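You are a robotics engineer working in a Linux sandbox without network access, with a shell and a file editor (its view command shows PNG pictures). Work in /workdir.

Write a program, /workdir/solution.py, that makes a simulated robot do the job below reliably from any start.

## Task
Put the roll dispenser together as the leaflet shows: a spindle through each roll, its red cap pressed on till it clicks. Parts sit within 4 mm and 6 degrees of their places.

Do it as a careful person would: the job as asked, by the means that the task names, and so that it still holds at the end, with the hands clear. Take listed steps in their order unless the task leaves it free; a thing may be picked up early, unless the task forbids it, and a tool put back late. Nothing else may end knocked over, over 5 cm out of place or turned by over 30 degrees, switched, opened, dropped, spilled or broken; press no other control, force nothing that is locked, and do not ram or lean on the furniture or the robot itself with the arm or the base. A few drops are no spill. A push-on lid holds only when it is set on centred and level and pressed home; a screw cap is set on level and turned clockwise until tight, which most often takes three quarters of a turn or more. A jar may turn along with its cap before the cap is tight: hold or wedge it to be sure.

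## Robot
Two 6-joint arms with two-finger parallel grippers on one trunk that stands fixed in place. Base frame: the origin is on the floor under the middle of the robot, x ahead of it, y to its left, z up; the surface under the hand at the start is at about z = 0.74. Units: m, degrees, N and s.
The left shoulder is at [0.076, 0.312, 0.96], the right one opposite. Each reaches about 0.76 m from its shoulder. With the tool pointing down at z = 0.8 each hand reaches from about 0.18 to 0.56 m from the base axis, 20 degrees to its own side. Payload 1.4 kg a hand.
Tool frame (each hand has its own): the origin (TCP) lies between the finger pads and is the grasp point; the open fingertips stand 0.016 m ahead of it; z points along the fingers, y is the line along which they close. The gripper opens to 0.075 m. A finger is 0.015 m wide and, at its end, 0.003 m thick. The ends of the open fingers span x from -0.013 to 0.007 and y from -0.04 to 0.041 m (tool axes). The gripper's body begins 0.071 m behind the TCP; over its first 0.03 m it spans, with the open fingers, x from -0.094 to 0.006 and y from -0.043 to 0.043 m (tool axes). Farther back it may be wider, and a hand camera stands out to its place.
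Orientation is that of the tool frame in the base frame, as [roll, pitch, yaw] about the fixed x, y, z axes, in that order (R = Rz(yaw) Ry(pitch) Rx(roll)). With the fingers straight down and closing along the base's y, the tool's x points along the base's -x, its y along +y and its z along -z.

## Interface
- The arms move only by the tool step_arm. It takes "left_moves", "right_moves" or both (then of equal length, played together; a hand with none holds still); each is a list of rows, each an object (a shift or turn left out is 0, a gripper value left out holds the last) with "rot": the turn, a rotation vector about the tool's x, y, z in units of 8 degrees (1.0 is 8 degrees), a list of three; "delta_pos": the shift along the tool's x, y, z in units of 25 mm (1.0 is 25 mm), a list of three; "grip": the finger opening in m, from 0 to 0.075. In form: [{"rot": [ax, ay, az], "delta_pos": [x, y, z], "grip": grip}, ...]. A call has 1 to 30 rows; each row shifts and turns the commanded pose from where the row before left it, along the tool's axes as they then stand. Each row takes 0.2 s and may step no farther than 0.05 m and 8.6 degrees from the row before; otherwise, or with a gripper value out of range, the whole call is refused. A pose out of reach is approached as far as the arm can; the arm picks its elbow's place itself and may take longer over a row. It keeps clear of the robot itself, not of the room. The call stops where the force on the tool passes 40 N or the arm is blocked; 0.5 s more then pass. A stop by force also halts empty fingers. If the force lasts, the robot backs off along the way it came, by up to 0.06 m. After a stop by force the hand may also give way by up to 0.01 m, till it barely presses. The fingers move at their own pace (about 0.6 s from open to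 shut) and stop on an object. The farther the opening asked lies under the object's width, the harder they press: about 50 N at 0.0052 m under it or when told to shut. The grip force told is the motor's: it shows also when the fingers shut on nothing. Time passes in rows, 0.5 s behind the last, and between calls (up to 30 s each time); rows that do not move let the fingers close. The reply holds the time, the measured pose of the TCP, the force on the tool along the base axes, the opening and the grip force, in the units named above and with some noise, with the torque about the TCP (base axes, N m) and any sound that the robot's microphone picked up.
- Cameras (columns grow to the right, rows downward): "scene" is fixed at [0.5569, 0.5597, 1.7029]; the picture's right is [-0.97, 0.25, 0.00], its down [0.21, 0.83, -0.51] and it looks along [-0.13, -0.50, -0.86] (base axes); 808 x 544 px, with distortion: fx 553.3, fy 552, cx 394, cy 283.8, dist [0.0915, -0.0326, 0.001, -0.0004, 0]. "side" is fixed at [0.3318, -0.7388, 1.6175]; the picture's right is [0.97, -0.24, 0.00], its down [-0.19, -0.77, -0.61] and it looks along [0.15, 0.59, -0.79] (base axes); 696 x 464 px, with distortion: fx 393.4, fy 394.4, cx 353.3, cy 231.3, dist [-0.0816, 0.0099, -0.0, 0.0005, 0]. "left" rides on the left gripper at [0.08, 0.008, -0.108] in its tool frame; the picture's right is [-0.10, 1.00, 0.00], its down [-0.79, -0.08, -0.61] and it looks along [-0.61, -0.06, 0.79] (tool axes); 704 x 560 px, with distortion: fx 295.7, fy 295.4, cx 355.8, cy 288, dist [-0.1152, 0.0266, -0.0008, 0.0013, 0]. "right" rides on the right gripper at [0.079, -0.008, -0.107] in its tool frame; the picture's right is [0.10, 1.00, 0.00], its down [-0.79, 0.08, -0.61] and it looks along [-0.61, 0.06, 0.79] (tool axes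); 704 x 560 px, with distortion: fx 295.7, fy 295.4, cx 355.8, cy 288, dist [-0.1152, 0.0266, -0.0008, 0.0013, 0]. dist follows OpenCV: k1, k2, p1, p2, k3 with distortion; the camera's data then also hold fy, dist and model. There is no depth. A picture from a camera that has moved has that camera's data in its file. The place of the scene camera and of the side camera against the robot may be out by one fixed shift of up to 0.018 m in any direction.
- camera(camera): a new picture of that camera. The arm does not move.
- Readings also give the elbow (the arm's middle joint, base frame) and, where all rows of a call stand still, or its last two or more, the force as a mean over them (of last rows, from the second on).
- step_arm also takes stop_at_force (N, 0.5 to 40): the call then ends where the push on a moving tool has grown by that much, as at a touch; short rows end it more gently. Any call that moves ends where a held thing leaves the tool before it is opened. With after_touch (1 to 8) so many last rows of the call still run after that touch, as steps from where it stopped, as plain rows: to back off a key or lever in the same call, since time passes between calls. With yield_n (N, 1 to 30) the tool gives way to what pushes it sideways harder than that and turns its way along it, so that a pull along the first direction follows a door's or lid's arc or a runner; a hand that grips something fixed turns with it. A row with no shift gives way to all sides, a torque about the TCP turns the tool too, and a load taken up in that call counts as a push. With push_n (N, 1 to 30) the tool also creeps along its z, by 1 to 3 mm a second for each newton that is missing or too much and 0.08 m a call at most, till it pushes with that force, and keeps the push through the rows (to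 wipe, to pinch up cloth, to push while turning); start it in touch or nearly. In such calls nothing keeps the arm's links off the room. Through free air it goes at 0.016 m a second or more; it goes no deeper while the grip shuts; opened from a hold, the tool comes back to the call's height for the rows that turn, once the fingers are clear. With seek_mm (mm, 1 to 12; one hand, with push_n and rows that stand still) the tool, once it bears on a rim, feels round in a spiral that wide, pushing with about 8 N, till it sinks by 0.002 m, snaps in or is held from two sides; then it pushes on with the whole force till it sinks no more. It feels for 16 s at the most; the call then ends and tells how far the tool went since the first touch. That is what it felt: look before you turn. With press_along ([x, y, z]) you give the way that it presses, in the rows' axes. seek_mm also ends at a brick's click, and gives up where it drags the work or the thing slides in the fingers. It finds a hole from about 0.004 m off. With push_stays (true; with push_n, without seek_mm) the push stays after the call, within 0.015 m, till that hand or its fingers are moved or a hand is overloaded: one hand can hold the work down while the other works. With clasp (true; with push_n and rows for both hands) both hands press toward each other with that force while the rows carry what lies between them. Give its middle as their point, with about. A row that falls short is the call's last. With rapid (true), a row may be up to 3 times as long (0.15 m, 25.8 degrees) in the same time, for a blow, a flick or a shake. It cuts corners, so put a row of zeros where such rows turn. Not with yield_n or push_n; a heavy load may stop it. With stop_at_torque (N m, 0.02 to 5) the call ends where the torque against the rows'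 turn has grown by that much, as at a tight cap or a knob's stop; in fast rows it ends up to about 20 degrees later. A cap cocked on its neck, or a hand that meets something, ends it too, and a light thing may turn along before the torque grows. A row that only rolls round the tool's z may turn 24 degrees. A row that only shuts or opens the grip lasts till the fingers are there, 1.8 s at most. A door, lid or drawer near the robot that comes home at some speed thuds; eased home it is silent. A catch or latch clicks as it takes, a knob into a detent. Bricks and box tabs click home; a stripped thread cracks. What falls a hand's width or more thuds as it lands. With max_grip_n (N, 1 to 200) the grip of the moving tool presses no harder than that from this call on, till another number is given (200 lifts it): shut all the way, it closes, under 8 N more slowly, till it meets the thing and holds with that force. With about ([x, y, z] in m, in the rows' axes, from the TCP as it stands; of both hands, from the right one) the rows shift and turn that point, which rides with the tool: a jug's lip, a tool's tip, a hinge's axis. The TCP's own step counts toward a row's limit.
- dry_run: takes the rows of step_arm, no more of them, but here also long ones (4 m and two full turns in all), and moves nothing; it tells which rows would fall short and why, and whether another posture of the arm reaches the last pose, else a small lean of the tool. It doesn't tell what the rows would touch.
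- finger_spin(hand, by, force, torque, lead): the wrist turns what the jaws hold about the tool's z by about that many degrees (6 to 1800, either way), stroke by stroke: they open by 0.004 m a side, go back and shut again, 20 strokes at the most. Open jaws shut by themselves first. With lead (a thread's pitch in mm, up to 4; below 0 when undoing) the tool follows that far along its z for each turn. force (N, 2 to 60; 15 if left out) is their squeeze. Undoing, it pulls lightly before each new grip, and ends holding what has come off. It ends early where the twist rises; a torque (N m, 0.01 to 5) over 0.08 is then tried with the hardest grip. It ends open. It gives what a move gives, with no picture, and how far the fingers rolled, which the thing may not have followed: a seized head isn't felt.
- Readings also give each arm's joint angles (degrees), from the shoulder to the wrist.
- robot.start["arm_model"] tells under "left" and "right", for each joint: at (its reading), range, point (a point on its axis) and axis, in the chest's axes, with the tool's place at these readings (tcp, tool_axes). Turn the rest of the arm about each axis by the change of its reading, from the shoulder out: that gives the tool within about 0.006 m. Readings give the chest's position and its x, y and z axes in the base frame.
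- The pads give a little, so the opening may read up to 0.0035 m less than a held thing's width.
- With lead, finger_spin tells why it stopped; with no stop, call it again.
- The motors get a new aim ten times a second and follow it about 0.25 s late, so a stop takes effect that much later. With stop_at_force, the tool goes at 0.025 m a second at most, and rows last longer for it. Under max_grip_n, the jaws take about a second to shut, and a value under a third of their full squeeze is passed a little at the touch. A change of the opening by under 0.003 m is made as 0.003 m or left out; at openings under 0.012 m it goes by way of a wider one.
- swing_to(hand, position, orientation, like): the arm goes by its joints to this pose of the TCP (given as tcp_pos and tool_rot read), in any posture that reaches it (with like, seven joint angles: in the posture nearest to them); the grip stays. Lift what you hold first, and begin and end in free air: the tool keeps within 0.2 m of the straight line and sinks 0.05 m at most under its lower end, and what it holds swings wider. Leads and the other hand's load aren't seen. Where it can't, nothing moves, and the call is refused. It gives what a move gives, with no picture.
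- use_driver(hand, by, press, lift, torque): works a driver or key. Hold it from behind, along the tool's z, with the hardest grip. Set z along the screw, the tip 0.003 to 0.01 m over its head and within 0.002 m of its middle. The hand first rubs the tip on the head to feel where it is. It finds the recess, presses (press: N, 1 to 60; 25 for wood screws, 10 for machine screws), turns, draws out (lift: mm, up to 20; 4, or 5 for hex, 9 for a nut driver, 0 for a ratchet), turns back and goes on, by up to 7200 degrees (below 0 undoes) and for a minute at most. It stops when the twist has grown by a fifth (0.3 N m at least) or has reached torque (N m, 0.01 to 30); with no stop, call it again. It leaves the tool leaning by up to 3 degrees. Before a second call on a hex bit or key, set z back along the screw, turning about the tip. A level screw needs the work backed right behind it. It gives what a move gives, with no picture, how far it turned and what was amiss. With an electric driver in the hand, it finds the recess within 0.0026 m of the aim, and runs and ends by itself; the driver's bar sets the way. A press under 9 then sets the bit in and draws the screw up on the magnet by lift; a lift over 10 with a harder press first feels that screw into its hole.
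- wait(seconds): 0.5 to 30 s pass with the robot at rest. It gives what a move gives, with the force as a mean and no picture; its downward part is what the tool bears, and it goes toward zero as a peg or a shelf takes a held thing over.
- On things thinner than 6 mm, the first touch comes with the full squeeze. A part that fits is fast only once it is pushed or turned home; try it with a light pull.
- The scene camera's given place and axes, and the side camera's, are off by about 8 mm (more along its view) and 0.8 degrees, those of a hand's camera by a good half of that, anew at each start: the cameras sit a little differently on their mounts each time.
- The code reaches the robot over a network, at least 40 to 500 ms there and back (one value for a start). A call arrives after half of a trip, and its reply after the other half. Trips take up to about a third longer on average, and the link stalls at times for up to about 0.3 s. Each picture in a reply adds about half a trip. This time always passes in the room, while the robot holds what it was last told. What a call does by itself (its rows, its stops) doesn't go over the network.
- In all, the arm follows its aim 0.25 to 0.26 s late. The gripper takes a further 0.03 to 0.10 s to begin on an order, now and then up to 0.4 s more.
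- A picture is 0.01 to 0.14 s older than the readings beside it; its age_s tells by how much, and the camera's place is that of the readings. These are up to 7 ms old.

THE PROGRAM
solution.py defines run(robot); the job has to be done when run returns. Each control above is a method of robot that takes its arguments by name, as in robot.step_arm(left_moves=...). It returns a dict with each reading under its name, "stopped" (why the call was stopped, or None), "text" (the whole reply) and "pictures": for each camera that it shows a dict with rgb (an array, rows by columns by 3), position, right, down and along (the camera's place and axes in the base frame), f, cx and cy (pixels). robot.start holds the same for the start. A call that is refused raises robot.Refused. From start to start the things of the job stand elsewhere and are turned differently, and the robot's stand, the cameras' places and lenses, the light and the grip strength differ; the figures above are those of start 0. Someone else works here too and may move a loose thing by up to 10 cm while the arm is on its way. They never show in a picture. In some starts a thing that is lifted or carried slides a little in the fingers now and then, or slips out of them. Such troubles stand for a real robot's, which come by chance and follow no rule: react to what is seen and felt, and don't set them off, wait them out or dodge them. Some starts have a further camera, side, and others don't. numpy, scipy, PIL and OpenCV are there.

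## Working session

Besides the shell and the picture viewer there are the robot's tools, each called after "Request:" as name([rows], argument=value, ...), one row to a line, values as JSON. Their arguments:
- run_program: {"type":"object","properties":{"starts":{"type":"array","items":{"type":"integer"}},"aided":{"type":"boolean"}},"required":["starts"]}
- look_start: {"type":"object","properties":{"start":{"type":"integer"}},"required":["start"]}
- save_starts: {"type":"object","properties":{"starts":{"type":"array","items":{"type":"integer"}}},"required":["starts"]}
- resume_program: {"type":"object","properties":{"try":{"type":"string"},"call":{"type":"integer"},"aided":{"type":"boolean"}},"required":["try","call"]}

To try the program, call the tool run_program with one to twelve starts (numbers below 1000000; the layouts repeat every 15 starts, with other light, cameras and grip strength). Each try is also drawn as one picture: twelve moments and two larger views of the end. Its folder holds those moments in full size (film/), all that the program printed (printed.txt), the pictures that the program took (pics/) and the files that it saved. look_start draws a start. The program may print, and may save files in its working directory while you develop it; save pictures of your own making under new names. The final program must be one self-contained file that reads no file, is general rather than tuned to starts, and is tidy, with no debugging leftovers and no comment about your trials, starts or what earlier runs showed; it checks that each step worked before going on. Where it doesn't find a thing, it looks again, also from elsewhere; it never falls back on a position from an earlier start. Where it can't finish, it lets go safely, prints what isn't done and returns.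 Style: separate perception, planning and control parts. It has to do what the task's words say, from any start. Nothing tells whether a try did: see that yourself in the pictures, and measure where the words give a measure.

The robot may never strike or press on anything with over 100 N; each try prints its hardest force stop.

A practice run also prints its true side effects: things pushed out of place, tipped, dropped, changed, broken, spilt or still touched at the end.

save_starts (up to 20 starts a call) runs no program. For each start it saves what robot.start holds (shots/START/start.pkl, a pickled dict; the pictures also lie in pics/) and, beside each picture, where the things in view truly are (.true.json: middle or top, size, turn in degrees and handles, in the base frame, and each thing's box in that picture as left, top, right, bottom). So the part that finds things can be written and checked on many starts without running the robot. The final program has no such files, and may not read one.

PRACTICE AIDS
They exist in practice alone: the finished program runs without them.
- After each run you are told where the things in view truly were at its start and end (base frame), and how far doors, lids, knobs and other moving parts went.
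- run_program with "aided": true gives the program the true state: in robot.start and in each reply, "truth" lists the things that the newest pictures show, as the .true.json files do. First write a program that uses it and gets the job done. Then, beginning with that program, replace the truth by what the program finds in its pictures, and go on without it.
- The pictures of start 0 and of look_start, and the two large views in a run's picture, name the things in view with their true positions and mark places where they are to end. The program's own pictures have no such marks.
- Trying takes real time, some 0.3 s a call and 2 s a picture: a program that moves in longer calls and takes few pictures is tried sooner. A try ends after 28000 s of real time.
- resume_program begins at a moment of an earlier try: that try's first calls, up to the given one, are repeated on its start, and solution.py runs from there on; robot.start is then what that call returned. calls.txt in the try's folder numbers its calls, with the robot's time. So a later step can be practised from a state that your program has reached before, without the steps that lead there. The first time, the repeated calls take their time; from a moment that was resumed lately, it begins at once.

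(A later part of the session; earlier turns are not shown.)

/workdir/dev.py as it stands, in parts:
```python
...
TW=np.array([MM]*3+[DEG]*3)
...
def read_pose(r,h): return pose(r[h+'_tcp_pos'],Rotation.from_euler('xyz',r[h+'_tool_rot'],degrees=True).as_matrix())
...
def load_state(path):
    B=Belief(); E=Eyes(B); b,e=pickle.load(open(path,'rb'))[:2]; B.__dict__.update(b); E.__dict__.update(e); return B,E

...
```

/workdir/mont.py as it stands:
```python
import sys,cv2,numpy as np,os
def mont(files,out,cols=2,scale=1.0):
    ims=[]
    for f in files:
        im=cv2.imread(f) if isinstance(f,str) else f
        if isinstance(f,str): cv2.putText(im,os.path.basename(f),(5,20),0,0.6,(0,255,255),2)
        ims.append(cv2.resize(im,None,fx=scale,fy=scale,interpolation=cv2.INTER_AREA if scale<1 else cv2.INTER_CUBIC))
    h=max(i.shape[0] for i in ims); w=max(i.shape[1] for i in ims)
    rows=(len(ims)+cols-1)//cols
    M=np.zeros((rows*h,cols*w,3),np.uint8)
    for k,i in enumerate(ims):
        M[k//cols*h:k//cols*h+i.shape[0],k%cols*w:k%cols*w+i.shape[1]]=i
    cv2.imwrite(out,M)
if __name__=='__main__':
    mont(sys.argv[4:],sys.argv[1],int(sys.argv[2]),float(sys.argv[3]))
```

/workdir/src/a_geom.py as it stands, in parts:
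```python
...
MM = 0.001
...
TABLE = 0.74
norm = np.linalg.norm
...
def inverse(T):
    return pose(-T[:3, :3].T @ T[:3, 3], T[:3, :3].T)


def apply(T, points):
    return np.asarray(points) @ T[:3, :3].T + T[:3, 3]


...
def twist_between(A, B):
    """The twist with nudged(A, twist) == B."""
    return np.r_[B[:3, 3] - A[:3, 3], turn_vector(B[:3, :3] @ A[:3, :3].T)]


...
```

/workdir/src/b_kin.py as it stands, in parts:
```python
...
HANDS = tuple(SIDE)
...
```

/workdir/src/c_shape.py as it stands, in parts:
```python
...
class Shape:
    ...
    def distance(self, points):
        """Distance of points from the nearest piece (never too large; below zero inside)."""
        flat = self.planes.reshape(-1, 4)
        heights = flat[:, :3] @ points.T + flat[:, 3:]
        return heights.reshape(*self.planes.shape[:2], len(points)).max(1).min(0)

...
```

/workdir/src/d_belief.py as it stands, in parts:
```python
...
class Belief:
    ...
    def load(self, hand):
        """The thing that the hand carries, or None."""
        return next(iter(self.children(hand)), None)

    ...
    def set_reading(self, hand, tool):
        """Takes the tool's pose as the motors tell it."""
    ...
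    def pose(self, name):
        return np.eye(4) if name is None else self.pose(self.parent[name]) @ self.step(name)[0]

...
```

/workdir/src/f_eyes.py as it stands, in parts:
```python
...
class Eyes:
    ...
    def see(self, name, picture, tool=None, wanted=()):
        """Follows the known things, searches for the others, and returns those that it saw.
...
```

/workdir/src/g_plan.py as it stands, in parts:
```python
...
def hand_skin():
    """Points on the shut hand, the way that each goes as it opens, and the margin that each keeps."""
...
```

View /workdir/v/m.png

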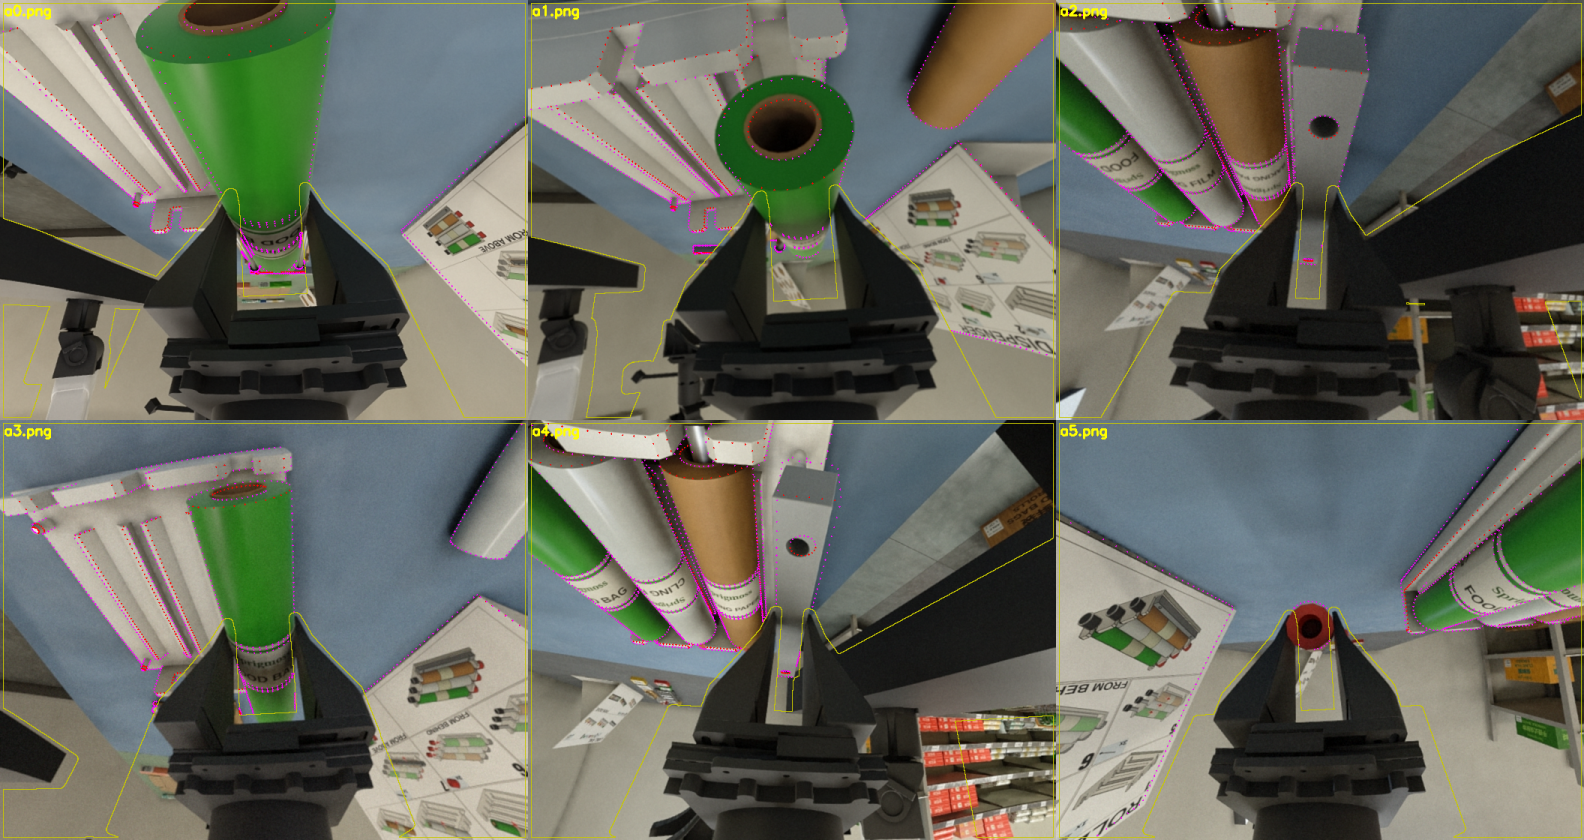

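```bash
cd /workdir; grep -n "def gripper_shape" -A22 src/c_shape.py; cat > t61.py <<'E'
from dev import *
d='runs/020_start80'
f=open(d+'/log.pkl','rb')
for k in range(268):
    name,kw,r=pickle.load(f)
    if k==260:
        B,E=load_state(f'{d}/pre{k}.pkl'); E.see('left',r['pictures']['left'],None,['cap 1']); print('cap',B.pose('cap 1')[:3,3]/MM)
    if k>260:
        B.set_reading('left',read_pose(r,'left')); T=B.pose('left'); pts,way,mg=hand_skin(); P=pts+0.044*way; W=apply(T,P); i=np.argsort(W[:,2])[:1]
        tips=P[:,2]>-0.02
        print(k,T[:3,3]/MM,'z axis',T[:3,2],'lowest',P[i]/MM,(W[i,2]-TABLE)/MM,'tips',(W[tips,2].min()-TABLE)/MM,'F',r['left_wrist_force'],'torque',r['left_ft_torque'], 'leaflet gap', B.shapes['leaflet'].distance(apply(inverse(B.pose('leaflet')),W)).min()/MM)
E
python3 t61.py
```

```text
263:def gripper_shape(opening):
264-    """The hand in the tool frame with its camera as the last piece; opening in whole mm."""
265-    sections = [(16, -6, 2.7), (-9, -28, 7.6), (-30, -48, 15.5), (-50, -92, 24), (-72, -94, 24)]
266-    shape = Shape()
267-    for side, pair in itertools.product((1, -1), zip(sections, sections[1:])):
268-        shape.bulk([(x, side * (opening / 2 + y), z) for z, back, thick in pair for x in (back, 6) for y in (0, thick)])
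269-    shape.bulk(lattice((-94, 8), (-45, 45), (-101, -72))).bulk(lattice((-10, 8), (-45, 45), (-72, -63)))
270-    shape.bulk([(-44 + 34 * np.cos(a), 34 * np.sin(a), z) for a in np.arange(8) * np.pi / 4 for z in (-101, -170)])
271-    return shape.bulk([*lattice([-12], (-6, 6), (-138, -120)), *lattice((66, 104), (-24, 24), (-138, -94))]).done()
272-
273-
274-class FingerEdges:
275-    """The fingers' silhouette, which shows a hand's camera where it sits on the hand."""
276-
277-    def __init__(self, opening):
278-        line = np.array(FINGER_FRONT + FINGER_BACK) * MM + EY * opening / 2
279-        pairs = [(a * (1, side, 1), b * (1, side, 1), side) for side in (1, -1) for a, b in zip(line, line[1:])]
280-        self.parts = [(p, unit(b - a), side) for a, b, side in pairs for p in Shape(2.0).along(a, b)]
281-
282-    def outline(self, eye):
283-        point, tangent, side = (np.array(c) for c in zip(*self.parts))
284-        outward = unit(np.cross(tangent, eye - point)) * side[:, None]
285-        return Outline(point, tangent, outward, np.full(len(point), DARK))
cap [583.77  83.43 753.63]
261 [584.55 111.31 784.51] z axis [ 0.01 -0.65 -0.76] lowest [[  6.  -24.7  16. ]] [25.54] tips 25.53944496727811 F [-5.0, 0.4, 0.3] torque [0.05, 0.0, -0.01] leaflet gap 271.2262333702078
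262 [583.65  94.02 766.16] z axis [-0.   -0.65 -0.76] lowest [[  6.  -24.7  16. ]] [7.88] tips 7.875193824983806 F [3.0, 5.0, 11.4] torque [0.07, 0.26, -0.17] leaflet gap 253.83221942856392
263 [582.87  93.47 764.9 ] z axis [ 0.   -0.65 -0.76] lowest [[  6.  -24.7  16. ]] [6.53] tips 6.527823368789654 F [-2.1, 8.9, 16.7] torque [0.07, 0.34, -0.23] leaflet gap 253.67172059315445
264 [581.86  93.13 764.03] z axis [ 0.   -0.65 -0.76] lowest [[  6.  -24.7  16. ]] [5.72] tips 5.722403597604564 F [-1.2, 11.4, 23.1] torque [0.15, 0.51, -0.34] leaflet gap 254.00473391255719
265 [582.18  92.58 762.81] z axis [-0.   -0.65 -0.76] lowest [[  6.  -24.7  16. ]] [4.68] tips 4.6807599590105164 F [-1.2, 13.2, 25.0] torque [0.12, 0.58, -0.33] leaflet gap 252.99883425852354
266 [574.47  92.94 761.91] z axis [-0.03 -0.64 -0.76] lowest [[  6.  -24.7  16. ]] [4.55] tips 4.552300227233297 F [-4.4, 12.8, 24.9] torque [0.04, 0.3, -0.18] leaflet gap 253.92263471203458
267 [589.56 120.96 787.  ] z axis [ 0.01 -0.65 -0.76] lowest [[  6.  -24.7  16. ]] [27.82] tips 27.815849551144243 F [0.9, -0.4, -0.9] torque [-0.05, -0.02, 0.03] leaflet gap 279.36106115452384
```

```bash
cd /workdir; cat > t62.py <<'E'
from dev import *
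import re
out=[]
for d in sorted(glob.glob('runs/020*')+glob.glob('runs/018*')):
    f=open(d+'/log.pkl','rb'); k=-1; last={}; mount={}
    while 1:
        try: name,kw,r=pickle.load(f); k+=1
        except Exception: break
        if 'left_tcp_pos' in r:
            for h in HANDS: last[h]=read_pose(r,h)
            t=r['time']
        for h in HANDS:
            p=r.get('pictures',{}).get(h)
            if p is None: continue
            C=pose(p['position'],np.c_[p['right'],p['down'],p['along']])
            if h not in mount: mount[h]=inverse(last[h])@C; print(sorted(p)) if not out else 0
            elif name=='camera':
                tw=twist_between(last[h],C@inverse(mount[h]))/TW; out.append((norm(tw[:3]),norm(tw[3:]),p.get('age_s'),d[5:],k,tw[:3].round(1)))
out.sort(key=lambda e:-e[0])
for e in out[:14]: print(e)
print(np.percentile([e[0] for e in out],[50,75,90,97,99]),len(out))
print([e for e in out if e[3]=='020_start80' and e[4] in (260,275,291)])
E
python3 t62.py
```

```text
['age_s', 'along', 'cx', 'cy', 'dist', 'down', 'f', 'fy', 'model', 'position', 'rgb', 'right']
['age_s', 'along', 'cx', 'cy', 'dist', 'down', 'f', 'fy', 'model', 'position', 'rgb', 'right']
(np.float64(2.721158369857109), np.float64(0.19360971454076664), 0.043, '020_start80', 73, array([-1.3, -1.9, -1.5]))
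(np.float64(2.6388115936024494), np.float64(0.20152808368879935), 0.024, '018_start61', 280, array([-1.9, -0.8, -1.7]))
(np.float64(2.6336100938247555), np.float64(0.10995272732345002), 0.052, '018_start61', 112, array([-1.2,  2.1,  1.1]))
(np.float64(2.6155920453153714), np.float64(0.2625504066066039), 0.021, '018_start73', 307, array([ 2.1, -0.9,  1.2]))
(np.float64(2.550558943190881), np.float64(0.11416700710400755), 0.038, '018_start61', 119, array([-1.2, -2. ,  1. ]))
(np.float64(2.517598055574641), np.float64(0.09023114199773867), 0.045, '018_start61', 379, array([-0.6,  2.2,  1.1]))
(np.float64(2.5083671318803624), np.float64(0.21041883783084192), 0.04, '020_start77', 111, array([-1.4, -2.1,  0.1]))
(np.float64(2.385026996166739), np.float64(0.07214485620430204), 0.02, '020_start80', 165, array([-1.3, -2. ,  0.3]))
(np.float64(2.376984588836317), np.float64(0.3315058168212595), 0.049, '020_start81', 176, array([ 2.1, -0.1,  1.1]))
(np.float64(2.370632218619297), np.float64(0.0973249501969427), 0.052, '018_start61', 152, array([-1.4,  1.8,  0.7]))
(np.float64(2.3494711360386322), np.float64(0.23535556588924567), 0.037, '020_start80', 939, array([-0.5, -1.9,  1.2]))
(np.float64(2.345177199558664), np.float64(0.14732487785687204), 0.108, '018_start64', 224, array([ 0. , -1.6,  1.7]))
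(np.float64(2.2382002872795383), np.float64(0.16739120675014074), 0.023, '018_start73', 322, array([ 1.1,  1.2, -1.5]))
(np.float64(2.2236331475517788), np.float64(0.12492709419497132), 0.055, '018_start61', 75, array([ 1.1, -1.9,  0.1]))
[1.12 1.45 1.71 2.04 2.37] 853
[(np.float64(2.1743268725586877), np.float64(0.2904030773641426), 0.03, '020_start80', 260, array([ 2.1, -0.4, -0.3])), (np.float64(1.5633033749690184), np.float64(0.23043001055633014), 0.038, '020_start80', 275, array([ 0.5, -0.6, -1.3])), (np.float64(1.4259637598053245), np.float64(0.05374707105086483), 0.036, '020_start80', 291, array([ 1.1, -0.8, -0.5]))]
```

```bash
cd /workdir; wc -l src/*.py; cat src/f_eyes.py
```

```text
   135 src/a_geom.py
    81 src/b_kin.py
   287 src/c_shape.py
   226 src/d_belief.py
   210 src/e_view.py
   474 src/f_eyes.py
   256 src/g_plan.py
   330 src/h_work.py
   168 src/i_arms.py
   272 src/j_hands.py
   467 src/k_job.py
     2 src/l_run.py
   104 src/x_dev.py
    11 src/y_drop.py
  3023 total
# ======================================================================================
# Perception: finding and following the things
# ======================================================================================
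# Things that look like no other, and so can show where a camera stands.
LANDMARKS = ('frame', *ROLLS, 'bar')
# Parts of these larger things can be taken for the thing, so they have to be found first.
MISTAKABLE = {'white roll': ['frame'], 'bar': ['frame', 'rest'], **dict.fromkeys(SPINDLES, ['frame', 'rest', 'bar'])}
SEARCH_YAWS = {'leaflet': range(-140, -39, 2), **dict.fromkeys(('rest', *SPINDLES), range(0, 360, 4)),
               **dict.fromkeys(('frame', 'bar', *ROLLS), range(0, 180, 4)), **dict.fromkeys(CAPS, range(0, 180, 10))}
ENDS, ON_SIDE = ((-0.1, 0, 0), (0.1, 0, 0)), spun(EX * np.pi / 2)
# What a picture shows: the things seen, those that should have been, which of those on the table
# lie where they were expected and which don't, and the belief that follows from it.
Findings = namedtuple('Findings', 'seen amiss unmoved moved outcome')


class Sweep:
    """Searches the whole table, as one picture shows it, for a shape's colours."""
    STEP = 0.004
    XS, YS = np.arange(0.0, 1.1, STEP), np.arange(-1.1, 1.1, STEP)
    GRID = np.stack(np.meshgrid(XS, YS, [0.0], indexing='ij'), -1).reshape(-1, 3)

    def __init__(self, view, camera):
        self.view, self.to_camera, self.pixels = view, inverse(camera), {}
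        blue = (self.layer(TABLE, BLUE) > 0).reshape(len(self.XS), -1).astype(np.uint8)
        top = self.GRID[cv2.morphologyEx(blue, cv2.MORPH_OPEN, np.ones((7, 7), np.uint8)).ravel() > 0, :2]
        self.low, self.high = (top.min(0), top.max(0)) if len(top) else (np.zeros(2), np.ones(2))
        low, high = np.maximum(self.low - 0.1, (0.12, -0.95)), np.minimum(self.high + 0.1, (0.9, 0.95))
        self.spots = np.flatnonzero(((self.GRID[:, :2] > low) & (self.GRID[:, :2] < high)).all(1))

    def layer(self, height, colour):
        """A plan of the colour at this height: 0.5 where it shows, -0.5 where not, 0 where hidden."""
        height = TABLE + round((height - TABLE) / 0.006) * 0.006
        if height not in self.pixels:
            self.pixels[height] = self.view.index(self.view.project(apply(self.to_camera, self.GRID + EZ * height)))
        return ((self.view.colours[colour] - 0.5) * self.view.open)[self.pixels[height]]

    def offsets(self, points, yaw):
        cells = np.round(points @ turn(EZ * yaw).T / self.STEP).astype(int)
        return cells[:, 0] * len(self.YS) + cells[:, 1]

    @staticmethod
    def mean(layer, spots, offsets):
        return layer.take(spots + offsets[:, None], mode='clip').mean(0)

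    def candidates(self, shape, lie, yaws, count=6):
        patches = [(apply(lie, points), colour) for points, colour in shape.patches]
        layers = [self.layer(points[:, 2].mean(), colour) for points, colour in patches]
        corners = apply(lie, np.vstack(shape.corners))
        low, high, main = corners.min(0) - 0.007, corners.max(0) + 0.007, patches[0][1]
        shares = lattice(*[np.linspace(0, 1, 7)] * 2, [0])
        ring = low + shares[(shares[:, :2] % 1 == 0).any(1)] * (high - low)
        around = np.minimum(self.layer(TABLE, main), self.layer(min(high[2] - 0.007, TABLE + 0.05), main))
        size = (high - low)[:2]
        stride = 2 if size.min() > 0.05 else 1
        spots = self.spots[(self.spots % len(self.YS) % stride == 0) & (self.spots // len(self.YS) % stride == 0)]
        found = []
        for yaw in yaws:
            offsets = [self.offsets(points, yaw) for points, _ in patches]
            left = spots
            for pair in offsets[0][[[1, -2], [2, -1]]]:
                left = left[self.mean(layers[0], left, pair) > 0.1]
            inside = np.mean([self.mean(layer, left, o) for layer, o in zip(layers, offsets)], 0)
            score = 2 * inside if patches[-1][1] == BLUE else inside - self.mean(around, left, self.offsets(ring, yaw))
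            found += [(score[k], left[k], yaw) for k in np.argsort(-score)[:30] if score[k] > 0.3]
        chosen, apart = [], np.clip(0.4 * size.min(), 0.025, 0.05)
        for _, spot, yaw in sorted(found, reverse=True):
            if len(chosen) < count and all(norm(self.GRID[spot] - p) > apart for p, _ in chosen):
                chosen.append((self.GRID[spot], yaw))
        return [flat_pose(*p, yaw) @ lie for p, yaw in chosen]


class Hunt:
    """Searches round a point for a long thing that may lie on others, by the edges that no known thing explains."""
    SHIFTS = lattice(*[np.arange(-0.16, 0.161, 0.005)] * 2, [0])

    def __init__(self, fitter, camera):
        self.fitter, self.to_camera, view = fitter, inverse(camera), fitter.view
        known = np.zeros_like(view.open)
        for shape, T in fitter.others:
            others = [other for other in fitter.others if other[1] is not T]
            known[view.index(view.project(apply(T, Fitter(view, shape, others).visible(T).point)))] = 1
        self.strange = view.open * (1 - cv2.dilate(known, np.ones((5, 5), np.uint8)))
        slopes = [cv2.Sobel(view.contrast, cv2.CV_32F, 1 - k, k) / 8 for k in (0, 1)]
        angles = np.arange(12) * np.pi / 12
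        across = np.array([norm(slopes[0] * np.cos(angle) + slopes[1] * np.sin(angle), axis=2) for angle in angles])
        clear = np.maximum(across - np.roll(across, 6, 0), 0) * self.strange
        widened = [cv2.dilate(layer / (layer + 2), np.ones((3, 3))) for layer in clear]
        self.edges = np.array([cv2.GaussianBlur(layer, (0, 0), 1.5) for layer in widened])

    def candidates(self, lies, count=8):
        view, shifts, found = self.fitter.view, self.SHIFTS[:, None] @ self.to_camera[:3, :3].T, []
        for lie in lies:
            T = self.to_camera @ lie
            edges = self.fitter.shape.outline(inverse(T)[:3, 3])
            edges = subset(edges, edges.outward.any(1))
            edges = subset(edges, self.fitter.random.permutation(len(edges.point))[:40])
            normals = self.fitter.laid(edges, T)[1]
            pixels = view.project(apply(T, edges.point) + shifts)
            bins = np.round(np.arctan2(normals[:, 1], normals[:, 0]) * 12 / np.pi).astype(int) % 12
            inside, outside = (view.suits(pixels + way * normals, edges.colour) * view.shows(pixels) for way in (-3, 3))
            scores = (self.edges[(bins, *view.index(pixels))] + 0.3 * inside - 0.2 * outside).mean(1)
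            for points, colour in self.fitter.shape.patches:
                pixels = view.project(apply(T, points) + shifts)
                scores += 0.2 * (view.suits(pixels, colour) * view.shows(pixels)).mean(1)
            found += [(scores[k], shifted(lie, self.SHIFTS[k])) for k in np.argsort(-scores)[:5]]
        chosen = []
        for _, T in sorted(found, key=lambda entry: -entry[0]):
            apart = [norm(apply(T, ENDS) - apply(other, ENDS), axis=1).max() for other in chosen]
            if len(chosen) < count and min(apart, default=1) > 0.03:
                chosen.append(T)
        return chosen

    def is_new(self, T):
        """Whether enough edges of the thing at this pose, in the camera's frame, are not those of known things."""
        pixels = self.fitter.view.project(apply(T, self.fitter.visible(T).point))
        return self.strange[self.fitter.view.index(pixels)].mean() > 0.3


class Eyes:
    """Brings each new picture into the belief."""

    def __init__(self, belief):
        self.belief = belief
        self.given_mount, self.table_tone, self.calibrated = {}, {}, set()
        self.absences = dict.fromkeys(THINGS, 0)

    def see(self, name, picture, tool=None, wanted=()):
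        """Follows the known things, searches for the others, and returns those that it saw.

        Where things aren't at their places, it first tries whether a wrong place of the camera explains that.
        A thing that is wanted or should show, and still isn't seen, is searched for, too.
        """
        belief, camera = self.belief, f'camera {name}'
        self.place_camera(name, picture, tool)
        view = View(picture, self.table_tone.get(name))
        self.table_tone[name] = view.table_tone
        if name in HANDS and name not in self.calibrated and not belief.load(name):
            self.calibrate(name, view)
        self.cover_robot(view, camera)
        before = belief.snapshot()
        findings = self.follow_all(view, camera, wanted)
        if len(findings.moved) >= 2 or self.is_astray(findings):
            belief.restore(before)
            self.realign(name, view)
            rival = self.follow_all(view, camera, wanted)
            if self.is_astray(findings) or len(rival.unmoved) >= len(findings.unmoved) + 2:
                findings = rival
        if self.is_astray(findings):
            belief.restore(before)
            return set()
        belief.restore(findings.outcome)
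        seen, amiss = findings[:2]
        self.note_absences(view, camera, seen)
        if belief.known() and min(self.doubt(thing, camera) for thing in belief.known()) > 0.015:
            return seen
        sweep = Sweep(view, belief.pose(camera))
        for thing in THINGS:
            sought = thing not in belief.parent or thing in amiss and belief.parent[thing] in (None, 'rest')
            anyhow = name in HANDS and thing in belief.fallen and thing not in CAPS
            if sought and (self.hunt if anyhow else self.search)(thing, sweep, camera):
                seen.add(thing)
        if name == 'scene':
            belief.table_top = sweep.low, sweep.high
        for cap in seen.intersection(CAPS):
            if belief.parent[cap] is None:
                self.tell_ends(cap, view, camera)
        return seen

    def place_camera(self, name, picture, tool):
        belief, camera = self.belief, f'camera {name}'
        axes = np.c_[picture['right'], picture['down'], picture['along']]
        given = pose(picture['position'], Rotation.from_matrix(axes).as_matrix())
        if name not in HANDS:
            if not belief.knows(camera):
                belief.put(camera, None, given, spread(10, 0.8))
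        elif name in self.given_mount:
            belief.set_reading(name, given @ inverse(self.given_mount[name]))
        else:
            self.given_mount[name] = inverse(tool) @ given
            belief.put(camera, name, self.given_mount[name], spread(4.5, 0.4))

    def calibrate(self, hand, view):
        belief, camera = self.belief, f'camera {hand}'
        sighting = Fitter(view, FingerEdges(belief.opening[hand])).fit(*belief.expected(hand, camera), spread(0.3, 0.3))
        if sighting and sighting.matched > 0.7:
            belief.learn(hand, camera, sighting)
            self.calibrated.add(hand)

    def cover_robot(self, view, camera):
        belief = self.belief
        to_camera = inverse(belief.pose(camera))
        for corners in mount_shape().corners:
            view.cover(apply(to_camera, lattice(*np.linspace(corners.min(0), corners.max(0), 8).T)))
        for hand in HANDS:
            own = camera == f'camera {hand}'
            for corners in belief.gripper(hand).corners[:-1 if own else None]:
                points = np.vstack([corners, (corners[:, None] + corners).reshape(-1, 3) / 2])
                view.cover(apply(to_camera @ belief.pose(hand), points))
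            if not own:
                centres = belief.balls(hand, belief.joints(hand))
                balls = apply(to_camera, centres[:, None] + ARM_RADIUS * unit(lattice(*[(-1, 0, 1)] * 3)))
                for pair in zip(balls, balls[1:]):
                    view.cover(np.vstack(pair))

    def fitter(self, thing, view, camera, shape=None):
        """Given a shape for the thing with all that it bears, that hides nothing of it."""
        belief = self.belief
        to_camera = inverse(belief.pose(camera))
        others = [name for name in belief.known() if name != thing and not (shape and belief.parent[name] == thing)]
        others = [(belief.shapes[name], to_camera @ belief.pose(name)) for name in others]
        return Fitter(view, shape or belief.shapes[thing], others)

    def whole_shape(self, thing):
        """The frame moves with the parts on it; the rest is searched for once, while the spindles lie on it."""
        belief = self.belief
        parts = [(belief.shapes[name], belief.local[name]) for name in belief.children(thing)]
        return rest_shape(True) if thing == 'rest' else Assembly(belief.shapes[thing], parts)

    def doubt(self, thing, camera):
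        return np.sqrt(np.trace(self.belief.expected(thing, camera)[1][:3, :3]))

    def follow_all(self, view, camera, wanted):
        belief, seen = self.belief, {}
        things = [thing for thing in belief.known() if self.is_in_view(thing, view, camera)]
        due = [thing for thing in things
               if thing != 'rest' and (thing in wanted or self.should_show(thing, view, camera))]

        def rank(thing):
            if thing not in LANDMARKS:
                return 1 + (thing in ('leaflet', 'rest'))
            sighting = self.sight(thing, view, camera, False)
            return -sighting.matched ** 2 * sighting.share * (1.5 if thing == 'frame' else 1) if sighting else 0
        things.sort(key=rank)
        for may_have_moved, thing in itertools.product((False, True), things):
            if thing not in seen and belief.knows(thing):
                unmistakable = seen or thing in LANDMARKS or self.doubt(thing, camera) < 0.012
                if unmistakable and self.follow(thing, view, camera, may_have_moved):
                    seen[thing] = may_have_moved
        loose = {thing for thing in (*seen, *due) if belief.parent[thing] is None and thing != 'leaflet'}
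        moved = {thing for thing in loose if seen.get(thing, True)}
        return Findings(set(seen), set(due) - set(seen), loose - moved, moved, belief.snapshot())

    def realign(self, name, view):
        """Doubts the camera's place, and finds it roughly by fitting all things as one shape."""
        belief, camera = self.belief, f'camera {name}'
        if name in HANDS:
            belief.loosen(f'joints {name}', np.eye(6) * (1.2 * DEG) ** 2)
        else:
            belief.loosen(camera, spread(6, 0.6))
        first, *others = [thing for thing in belief.known()
                          if thing not in ('leaflet', 'rest') and belief.parent[thing] not in HANDS]
        parts = [(belief.shapes[thing], belief.relative(thing, first)[0]) for thing in others]
        scene = Assembly(belief.shapes[first], parts)
        sighting = Fitter(view, scene).fit(*belief.expected(first, camera), spread(2, 0.4))
        if sighting and sighting.matched > 0.55:
            belief.learn(first, camera, sighting)

    @staticmethod
    def is_astray(findings):
        """Where most things fail to show, the camera's place is wrong rather than theirs."""
        return len(findings.amiss & {*ROLLS, *CAPS}) > max(1, len(findings.seen & {'frame', *ROLLS, *CAPS}))

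    def is_in_view(self, thing, view, camera):
        belief = self.belief
        if belief.parent[thing] in HANDS:
            return thing not in SPINDLES or camera != f'camera {belief.parent[thing]}'
        points = np.vstack([points for points, _ in belief.shapes[thing].patches])
        return view.shows(view.project(apply(belief.relative(thing, camera)[0], points))).any()

    def sight(self, thing, view, camera, may_have_moved):
        """A believable sighting of a known thing near its place, or None."""
        belief = self.belief
        expected, cov = belief.expected(thing, camera)
        axes = twist_turn((inverse(belief.pose(camera)) @ belief.pose(belief.parent[thing]))[:3, :3])
        shape = self.whole_shape(thing) if may_have_moved and thing == 'frame' else None
        fitter = self.fitter(thing, view, camera, shape)
        sighting = fitter.fit(expected, cov + axes @ belief.play(thing, may_have_moved) @ axes.T, self.floor(thing))
        strict = may_have_moved or belief.parent[thing] not in HANDS and self.doubt(thing, camera) > 0.01
        return sighting if self.believable(sighting, strict) else None

    def follow(self, thing, view, camera, may_have_moved):
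        """Returns whether it saw the thing; a poor match at the old place yields to a good one nearby."""
        belief = self.belief
        sighting = self.sight(thing, view, camera, may_have_moved)
        if sighting is None:
            return False
        if not may_have_moved and belief.parent[thing] is None and thing in LANDMARKS and sighting.matched < 0.72:
            rival = self.sight(thing, view, camera, True)
            if rival and rival.matched > sighting.matched + 0.1 and norm((rival.pose - sighting.pose)[:3, 3]) > 0.004:
                return False
        play = belief.play(thing, may_have_moved)
        belief.loosen(thing, play)
        if belief.surprise(thing, camera, sighting) > 22:
            belief.loosen(thing, -play)
            return False
        before = belief.snapshot()
        belief.learn(thing, camera, sighting)
        if belief.is_in_a_wall(thing):
            belief.restore(before)
            belief.loosen('frame', belief.play('frame', True))
            belief.learn(thing, camera, sighting)
        return True

    @staticmethod
    def believable(sighting, strict):
        if sighting is None or sighting.coloured < (0.35 if sighting.matched > 0.8 else 0.55) or sighting.ends < 0.46:
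            return False
        if strict:
            return sighting.matched > 0.64 and sighting.count >= 30 and sighting.share > 0.4
        return sighting.matched > 0.5 and sighting.count >= 20

    @staticmethod
    def floor(thing):
        """The least error of a sighting; the leaflet's sheet is only roughly known."""
        return spread(6, 1.5) if thing == 'leaflet' else spread(0.25, 0.1)

    def should_show(self, thing, view, camera):
        points = apply(self.belief.relative(thing, camera)[0], self.belief.shapes[thing].patches[0][0])
        return self.fitter(thing, view, camera).in_plain_view(points).mean() > 0.7

    def note_absences(self, view, camera, seen):
        """Forgets a thing whose place shows empty; a part on the frame only after several such pictures."""
        belief = self.belief
        for thing in belief.known():
            parent = belief.parent.get(thing)
            if thing in seen:
                self.absences[thing] = 0
            elif belief.knows(thing) and thing != 'rest' and (parent in (None, 'rest') or parent in seen):
                self.absences[thing] += self.is_gone(thing, view, camera)
                if self.absences[thing] > (2 if parent == 'frame' else 0):
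                    self.absences[thing] = 0
                    belief.forget(thing)

    def is_gone(self, thing, view, camera):
        """Whether a thing's place lies in plain view and shows neither its colour nor its edges."""
        fitter, (expected, cov) = self.fitter(thing, view, camera), self.belief.expected(thing, camera)
        deviation = np.sqrt(np.diag(cov)[:3])
        points, colour = fitter.shape.patches[0]
        points = apply(expected, points)
        plain = fitter.in_plain_view(points)
        if norm(deviation) > 0.02 or plain.mean() < 0.5:
            return False
        shifts = lattice((-2, -1, 0, 1, 2), (-2, -1, 0, 1, 2), [0]) * deviation
        if view.suits(view.project(points[plain] + shifts[:, None]), colour).mean(1).max() > 0.45:
            return False
        sighting = fitter.fit(expected, cov)
        return sighting is not None and sighting.matched < 0.7

    def places(self, thing, sweep):
        """Groups of poses at which a thing may lie, the likeliest first."""
        belief = self.belief
        if not all(map(belief.knows, MISTAKABLE.get(thing, ()))):
            return
        lies = [stance(thing)]
        if thing in SPINDLES:
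            yield from ([T] for T in belief.pose('rest') @ REST_SLOTS if not self.is_taken(thing, T, False))
            lies.append(pose(EZ * TABLE) @ REST_SLOTS[1])
        quarters = 4 if thing in ('frame', *CAPS) else 1
        for k, lie in enumerate(lies):
            for place in sweep.candidates(self.whole_shape(thing), lie, np.array(SEARCH_YAWS[thing]) * DEG):
                if not self.is_taken(thing, place, k == 0):
                    group = [nudged(place, np.r_[0, 0, 0, EZ * quarter * np.pi / 2]) for quarter in range(quarters)]
                    if thing in CAPS and thing in belief.fallen:
                        group.append(pose((*place[:2, 3], TABLE + CAP_HALF), UPRIGHT))
                    yield group

    def search(self, thing, sweep, camera):
        belief, before = self.belief, self.belief.snapshot()
        for group in self.places(thing, sweep):
            found = [self.try_place(thing, T, sweep.view, camera) for T in group]
            if any(found):
                sighting, T = max(filter(None, found), key=lambda entry: entry[0].evidence)
                belief.forget(thing)
                belief.put(thing, None, T, lying(60, 30))
                belief.learn(thing, camera, sighting)
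                for spindle, slot in zip(SPINDLES, REST_SLOTS) if thing == 'rest' else ():
                    belief.put(spindle, 'rest', slot, spread((2, 0.7, 0.7), 0.3))
                return True
        belief.restore(before)
        return False

    def try_place(self, thing, T, view, camera):
        """A good sighting near a pose on the table, and that pose bettered; or None."""
        belief = self.belief
        for _ in range(2):
            belief.put(thing, None, T, lying(8, 20 if thing in CAPS else 5))
            fitter = self.fitter(thing, view, camera, self.whole_shape(thing))
            sighting = fitter.fit(*self.around(thing, camera), self.floor(thing))
            if sighting is None or sighting.matched < 0.35:
                return None
            seen = belief.pose(camera) @ sighting.pose
            T = nudged(T, twist_between(T, seen) * (1, 1, 0, 0, 0, 1))
            good = sighting.matched > (0.64 if thing in ('frame', 'rest') else 0.7)
            if self.believable(sighting, True) and good and sighting.matched * sighting.share > 0.42:
                whole = thing not in ('rest', *SPINDLES) or fitter.shows_patch(sighting.pose, 1)
                on_table = T[2, 3] < stance(thing)[2, 3] + 0.005
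                return (sighting, T) if whole and not self.is_taken(thing, seen, on_table) else None
        return None

    def hunt(self, thing, sweep, camera):
        """The same for a long thing that has fallen, and may lie anyhow."""
        belief, before = self.belief, self.belief.snapshot()
        belief.forget(thing)
        hunt, middle = Hunt(self.fitter(thing, sweep.view, camera), belief.pose(camera)), belief.lost_at[thing]
        for cradle in range(3) if thing in ROLLS and belief.knows('frame') else ():
            if not belief.seated(set(ROLLS) - {thing}, cradle):
                belief.put(thing, 'frame', on_axis(cradle), spread((4, 1, 1), 0.5))
                sighting = self.sight(thing, sweep.view, camera, False)
                if self.believable(sighting, True) and sighting.matched > 0.75:
                    belief.learn(thing, camera, sighting)
                    del belief.fallen[thing]
                    return True
        yaws = np.arange(0, 360 if thing in SPINDLES else 180, 5) * DEG
        lies = flat_pose(*middle[:2], stance(thing)[2, 3] + 0.02, yaws)
        places = hunt.candidates(lies) + sweep.candidates(belief.shapes[thing], stance(thing), yaws, 3)
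        places += [T @ ON_SIDE for T in places if thing == 'bar']
        found = [self.try_fallen(thing, T, hunt, camera) for T in places]
        if not any(found):
            belief.restore(before)
            return False
        sighting, T = max(filter(None, found), key=lambda entry: entry[0].evidence)
        belief.put(thing, None, T, 4 * tumbled(T))
        belief.learn(thing, camera, sighting)
        return True

    def try_fallen(self, thing, T, hunt, camera):
        """Betters a fit in wider and narrower tries, while it stays promising."""
        belief, best = self.belief, None
        for least, width in ((0.3, 1), (0.45, 0.4), (0.55, 1), (0.6, 0.4), (0.7, 0.7), (0.7, 0.2)):
            belief.put(thing, None, T, width ** 2 * tumbled(T))
            sighting = hunt.fitter.fit(*self.around(thing, camera))
            if sighting and (best is None or sighting.evidence > best.evidence):
                best, T = sighting, belief.pose(camera) @ sighting.pose
            if best is None or not least < best.matched < 0.9:
                break
        if not self.believable(best, True) or best.matched < (0.77 if thing in SPINDLES else 0.7):
            return None
        whole = best.matched * best.share > 0.55 and (thing not in SPINDLES or hunt.fitter.shows_patch(best.pose, 1))
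        low = -0.02 < T[2, 3] - stance(thing)[2, 3] < 0.09
        return (best, T) if whole and low and hunt.is_new(best.pose) else None

    def around(self, thing, camera):
        """The pose to fit a candidate from: its place in the picture is known, its tilt and distance less so."""
        expected, cov = self.belief.expected(thing, camera)
        ray = unit(expected[:3, 3])
        across = np.c_[np.eye(3) - np.outer(ray, ray), np.zeros((3, 3))]
        cov = cov - cov @ across.T @ np.linalg.solve(across @ cov @ across.T + np.eye(3) * 0.008 ** 2, across @ cov)
        return expected, cov

    def is_taken(self, thing, T, on_table=True):
        """Whether another thing fills that place or, for a thing that is to lie on the table, the room under it."""
        belief = self.belief
        points = apply(T, belief.shapes[thing].patches[0][0])
        levels = [points, points * (1, 1, 0) + EZ * (TABLE + 0.004)] if on_table else [points]
        others = [name for name in belief.known()
                  if thing not in (name, belief.parent[name]) and (on_table or name != 'rest')]
        return any((belief.shapes[name].distance(apply(inverse(belief.pose(name)), level)) < 0.006).mean() > 0.4
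                   for name in others for level in levels)

    def tell_ends(self, cap, view, camera):
        """The bore is darker than the rim round it; the closed end is even."""
        belief = self.belief
        T = belief.relative(cap, camera)[0]
        slant = -unit(T[:3, 3]) @ T[:3, 0]
        bore_size = abs(slant) * 0.012 * view.focus[0] / T[2, 3]
        ring = np.array([turn(EX * angle) @ EY for angle in np.arange(12) * np.pi / 6])
        middle, rim = (apply(T, EX * np.sign(slant) * CAP_HALF + ring * radius) for radius in (0.002, 0.01))
        if bore_size > 3.5 and self.fitter(cap, view, camera).in_plain_view(middle).all():
            ratio = np.median(view.redness(view.project(middle))) / np.median(view.redness(view.project(rim)))
            vote = (ramp(ratio, 0.85, 0.72) - 0.7 * ramp(ratio, 0.86, 0.94)) * ramp(bore_size, 3, 8)
            belief.mouth_votes[cap] += vote * np.sign(slant)
            if belief.mouth_votes[cap] < 0:
                belief.mouth_votes[cap] *= -1
                belief.local[cap] = belief.local[cap] @ HALF_TURN
```

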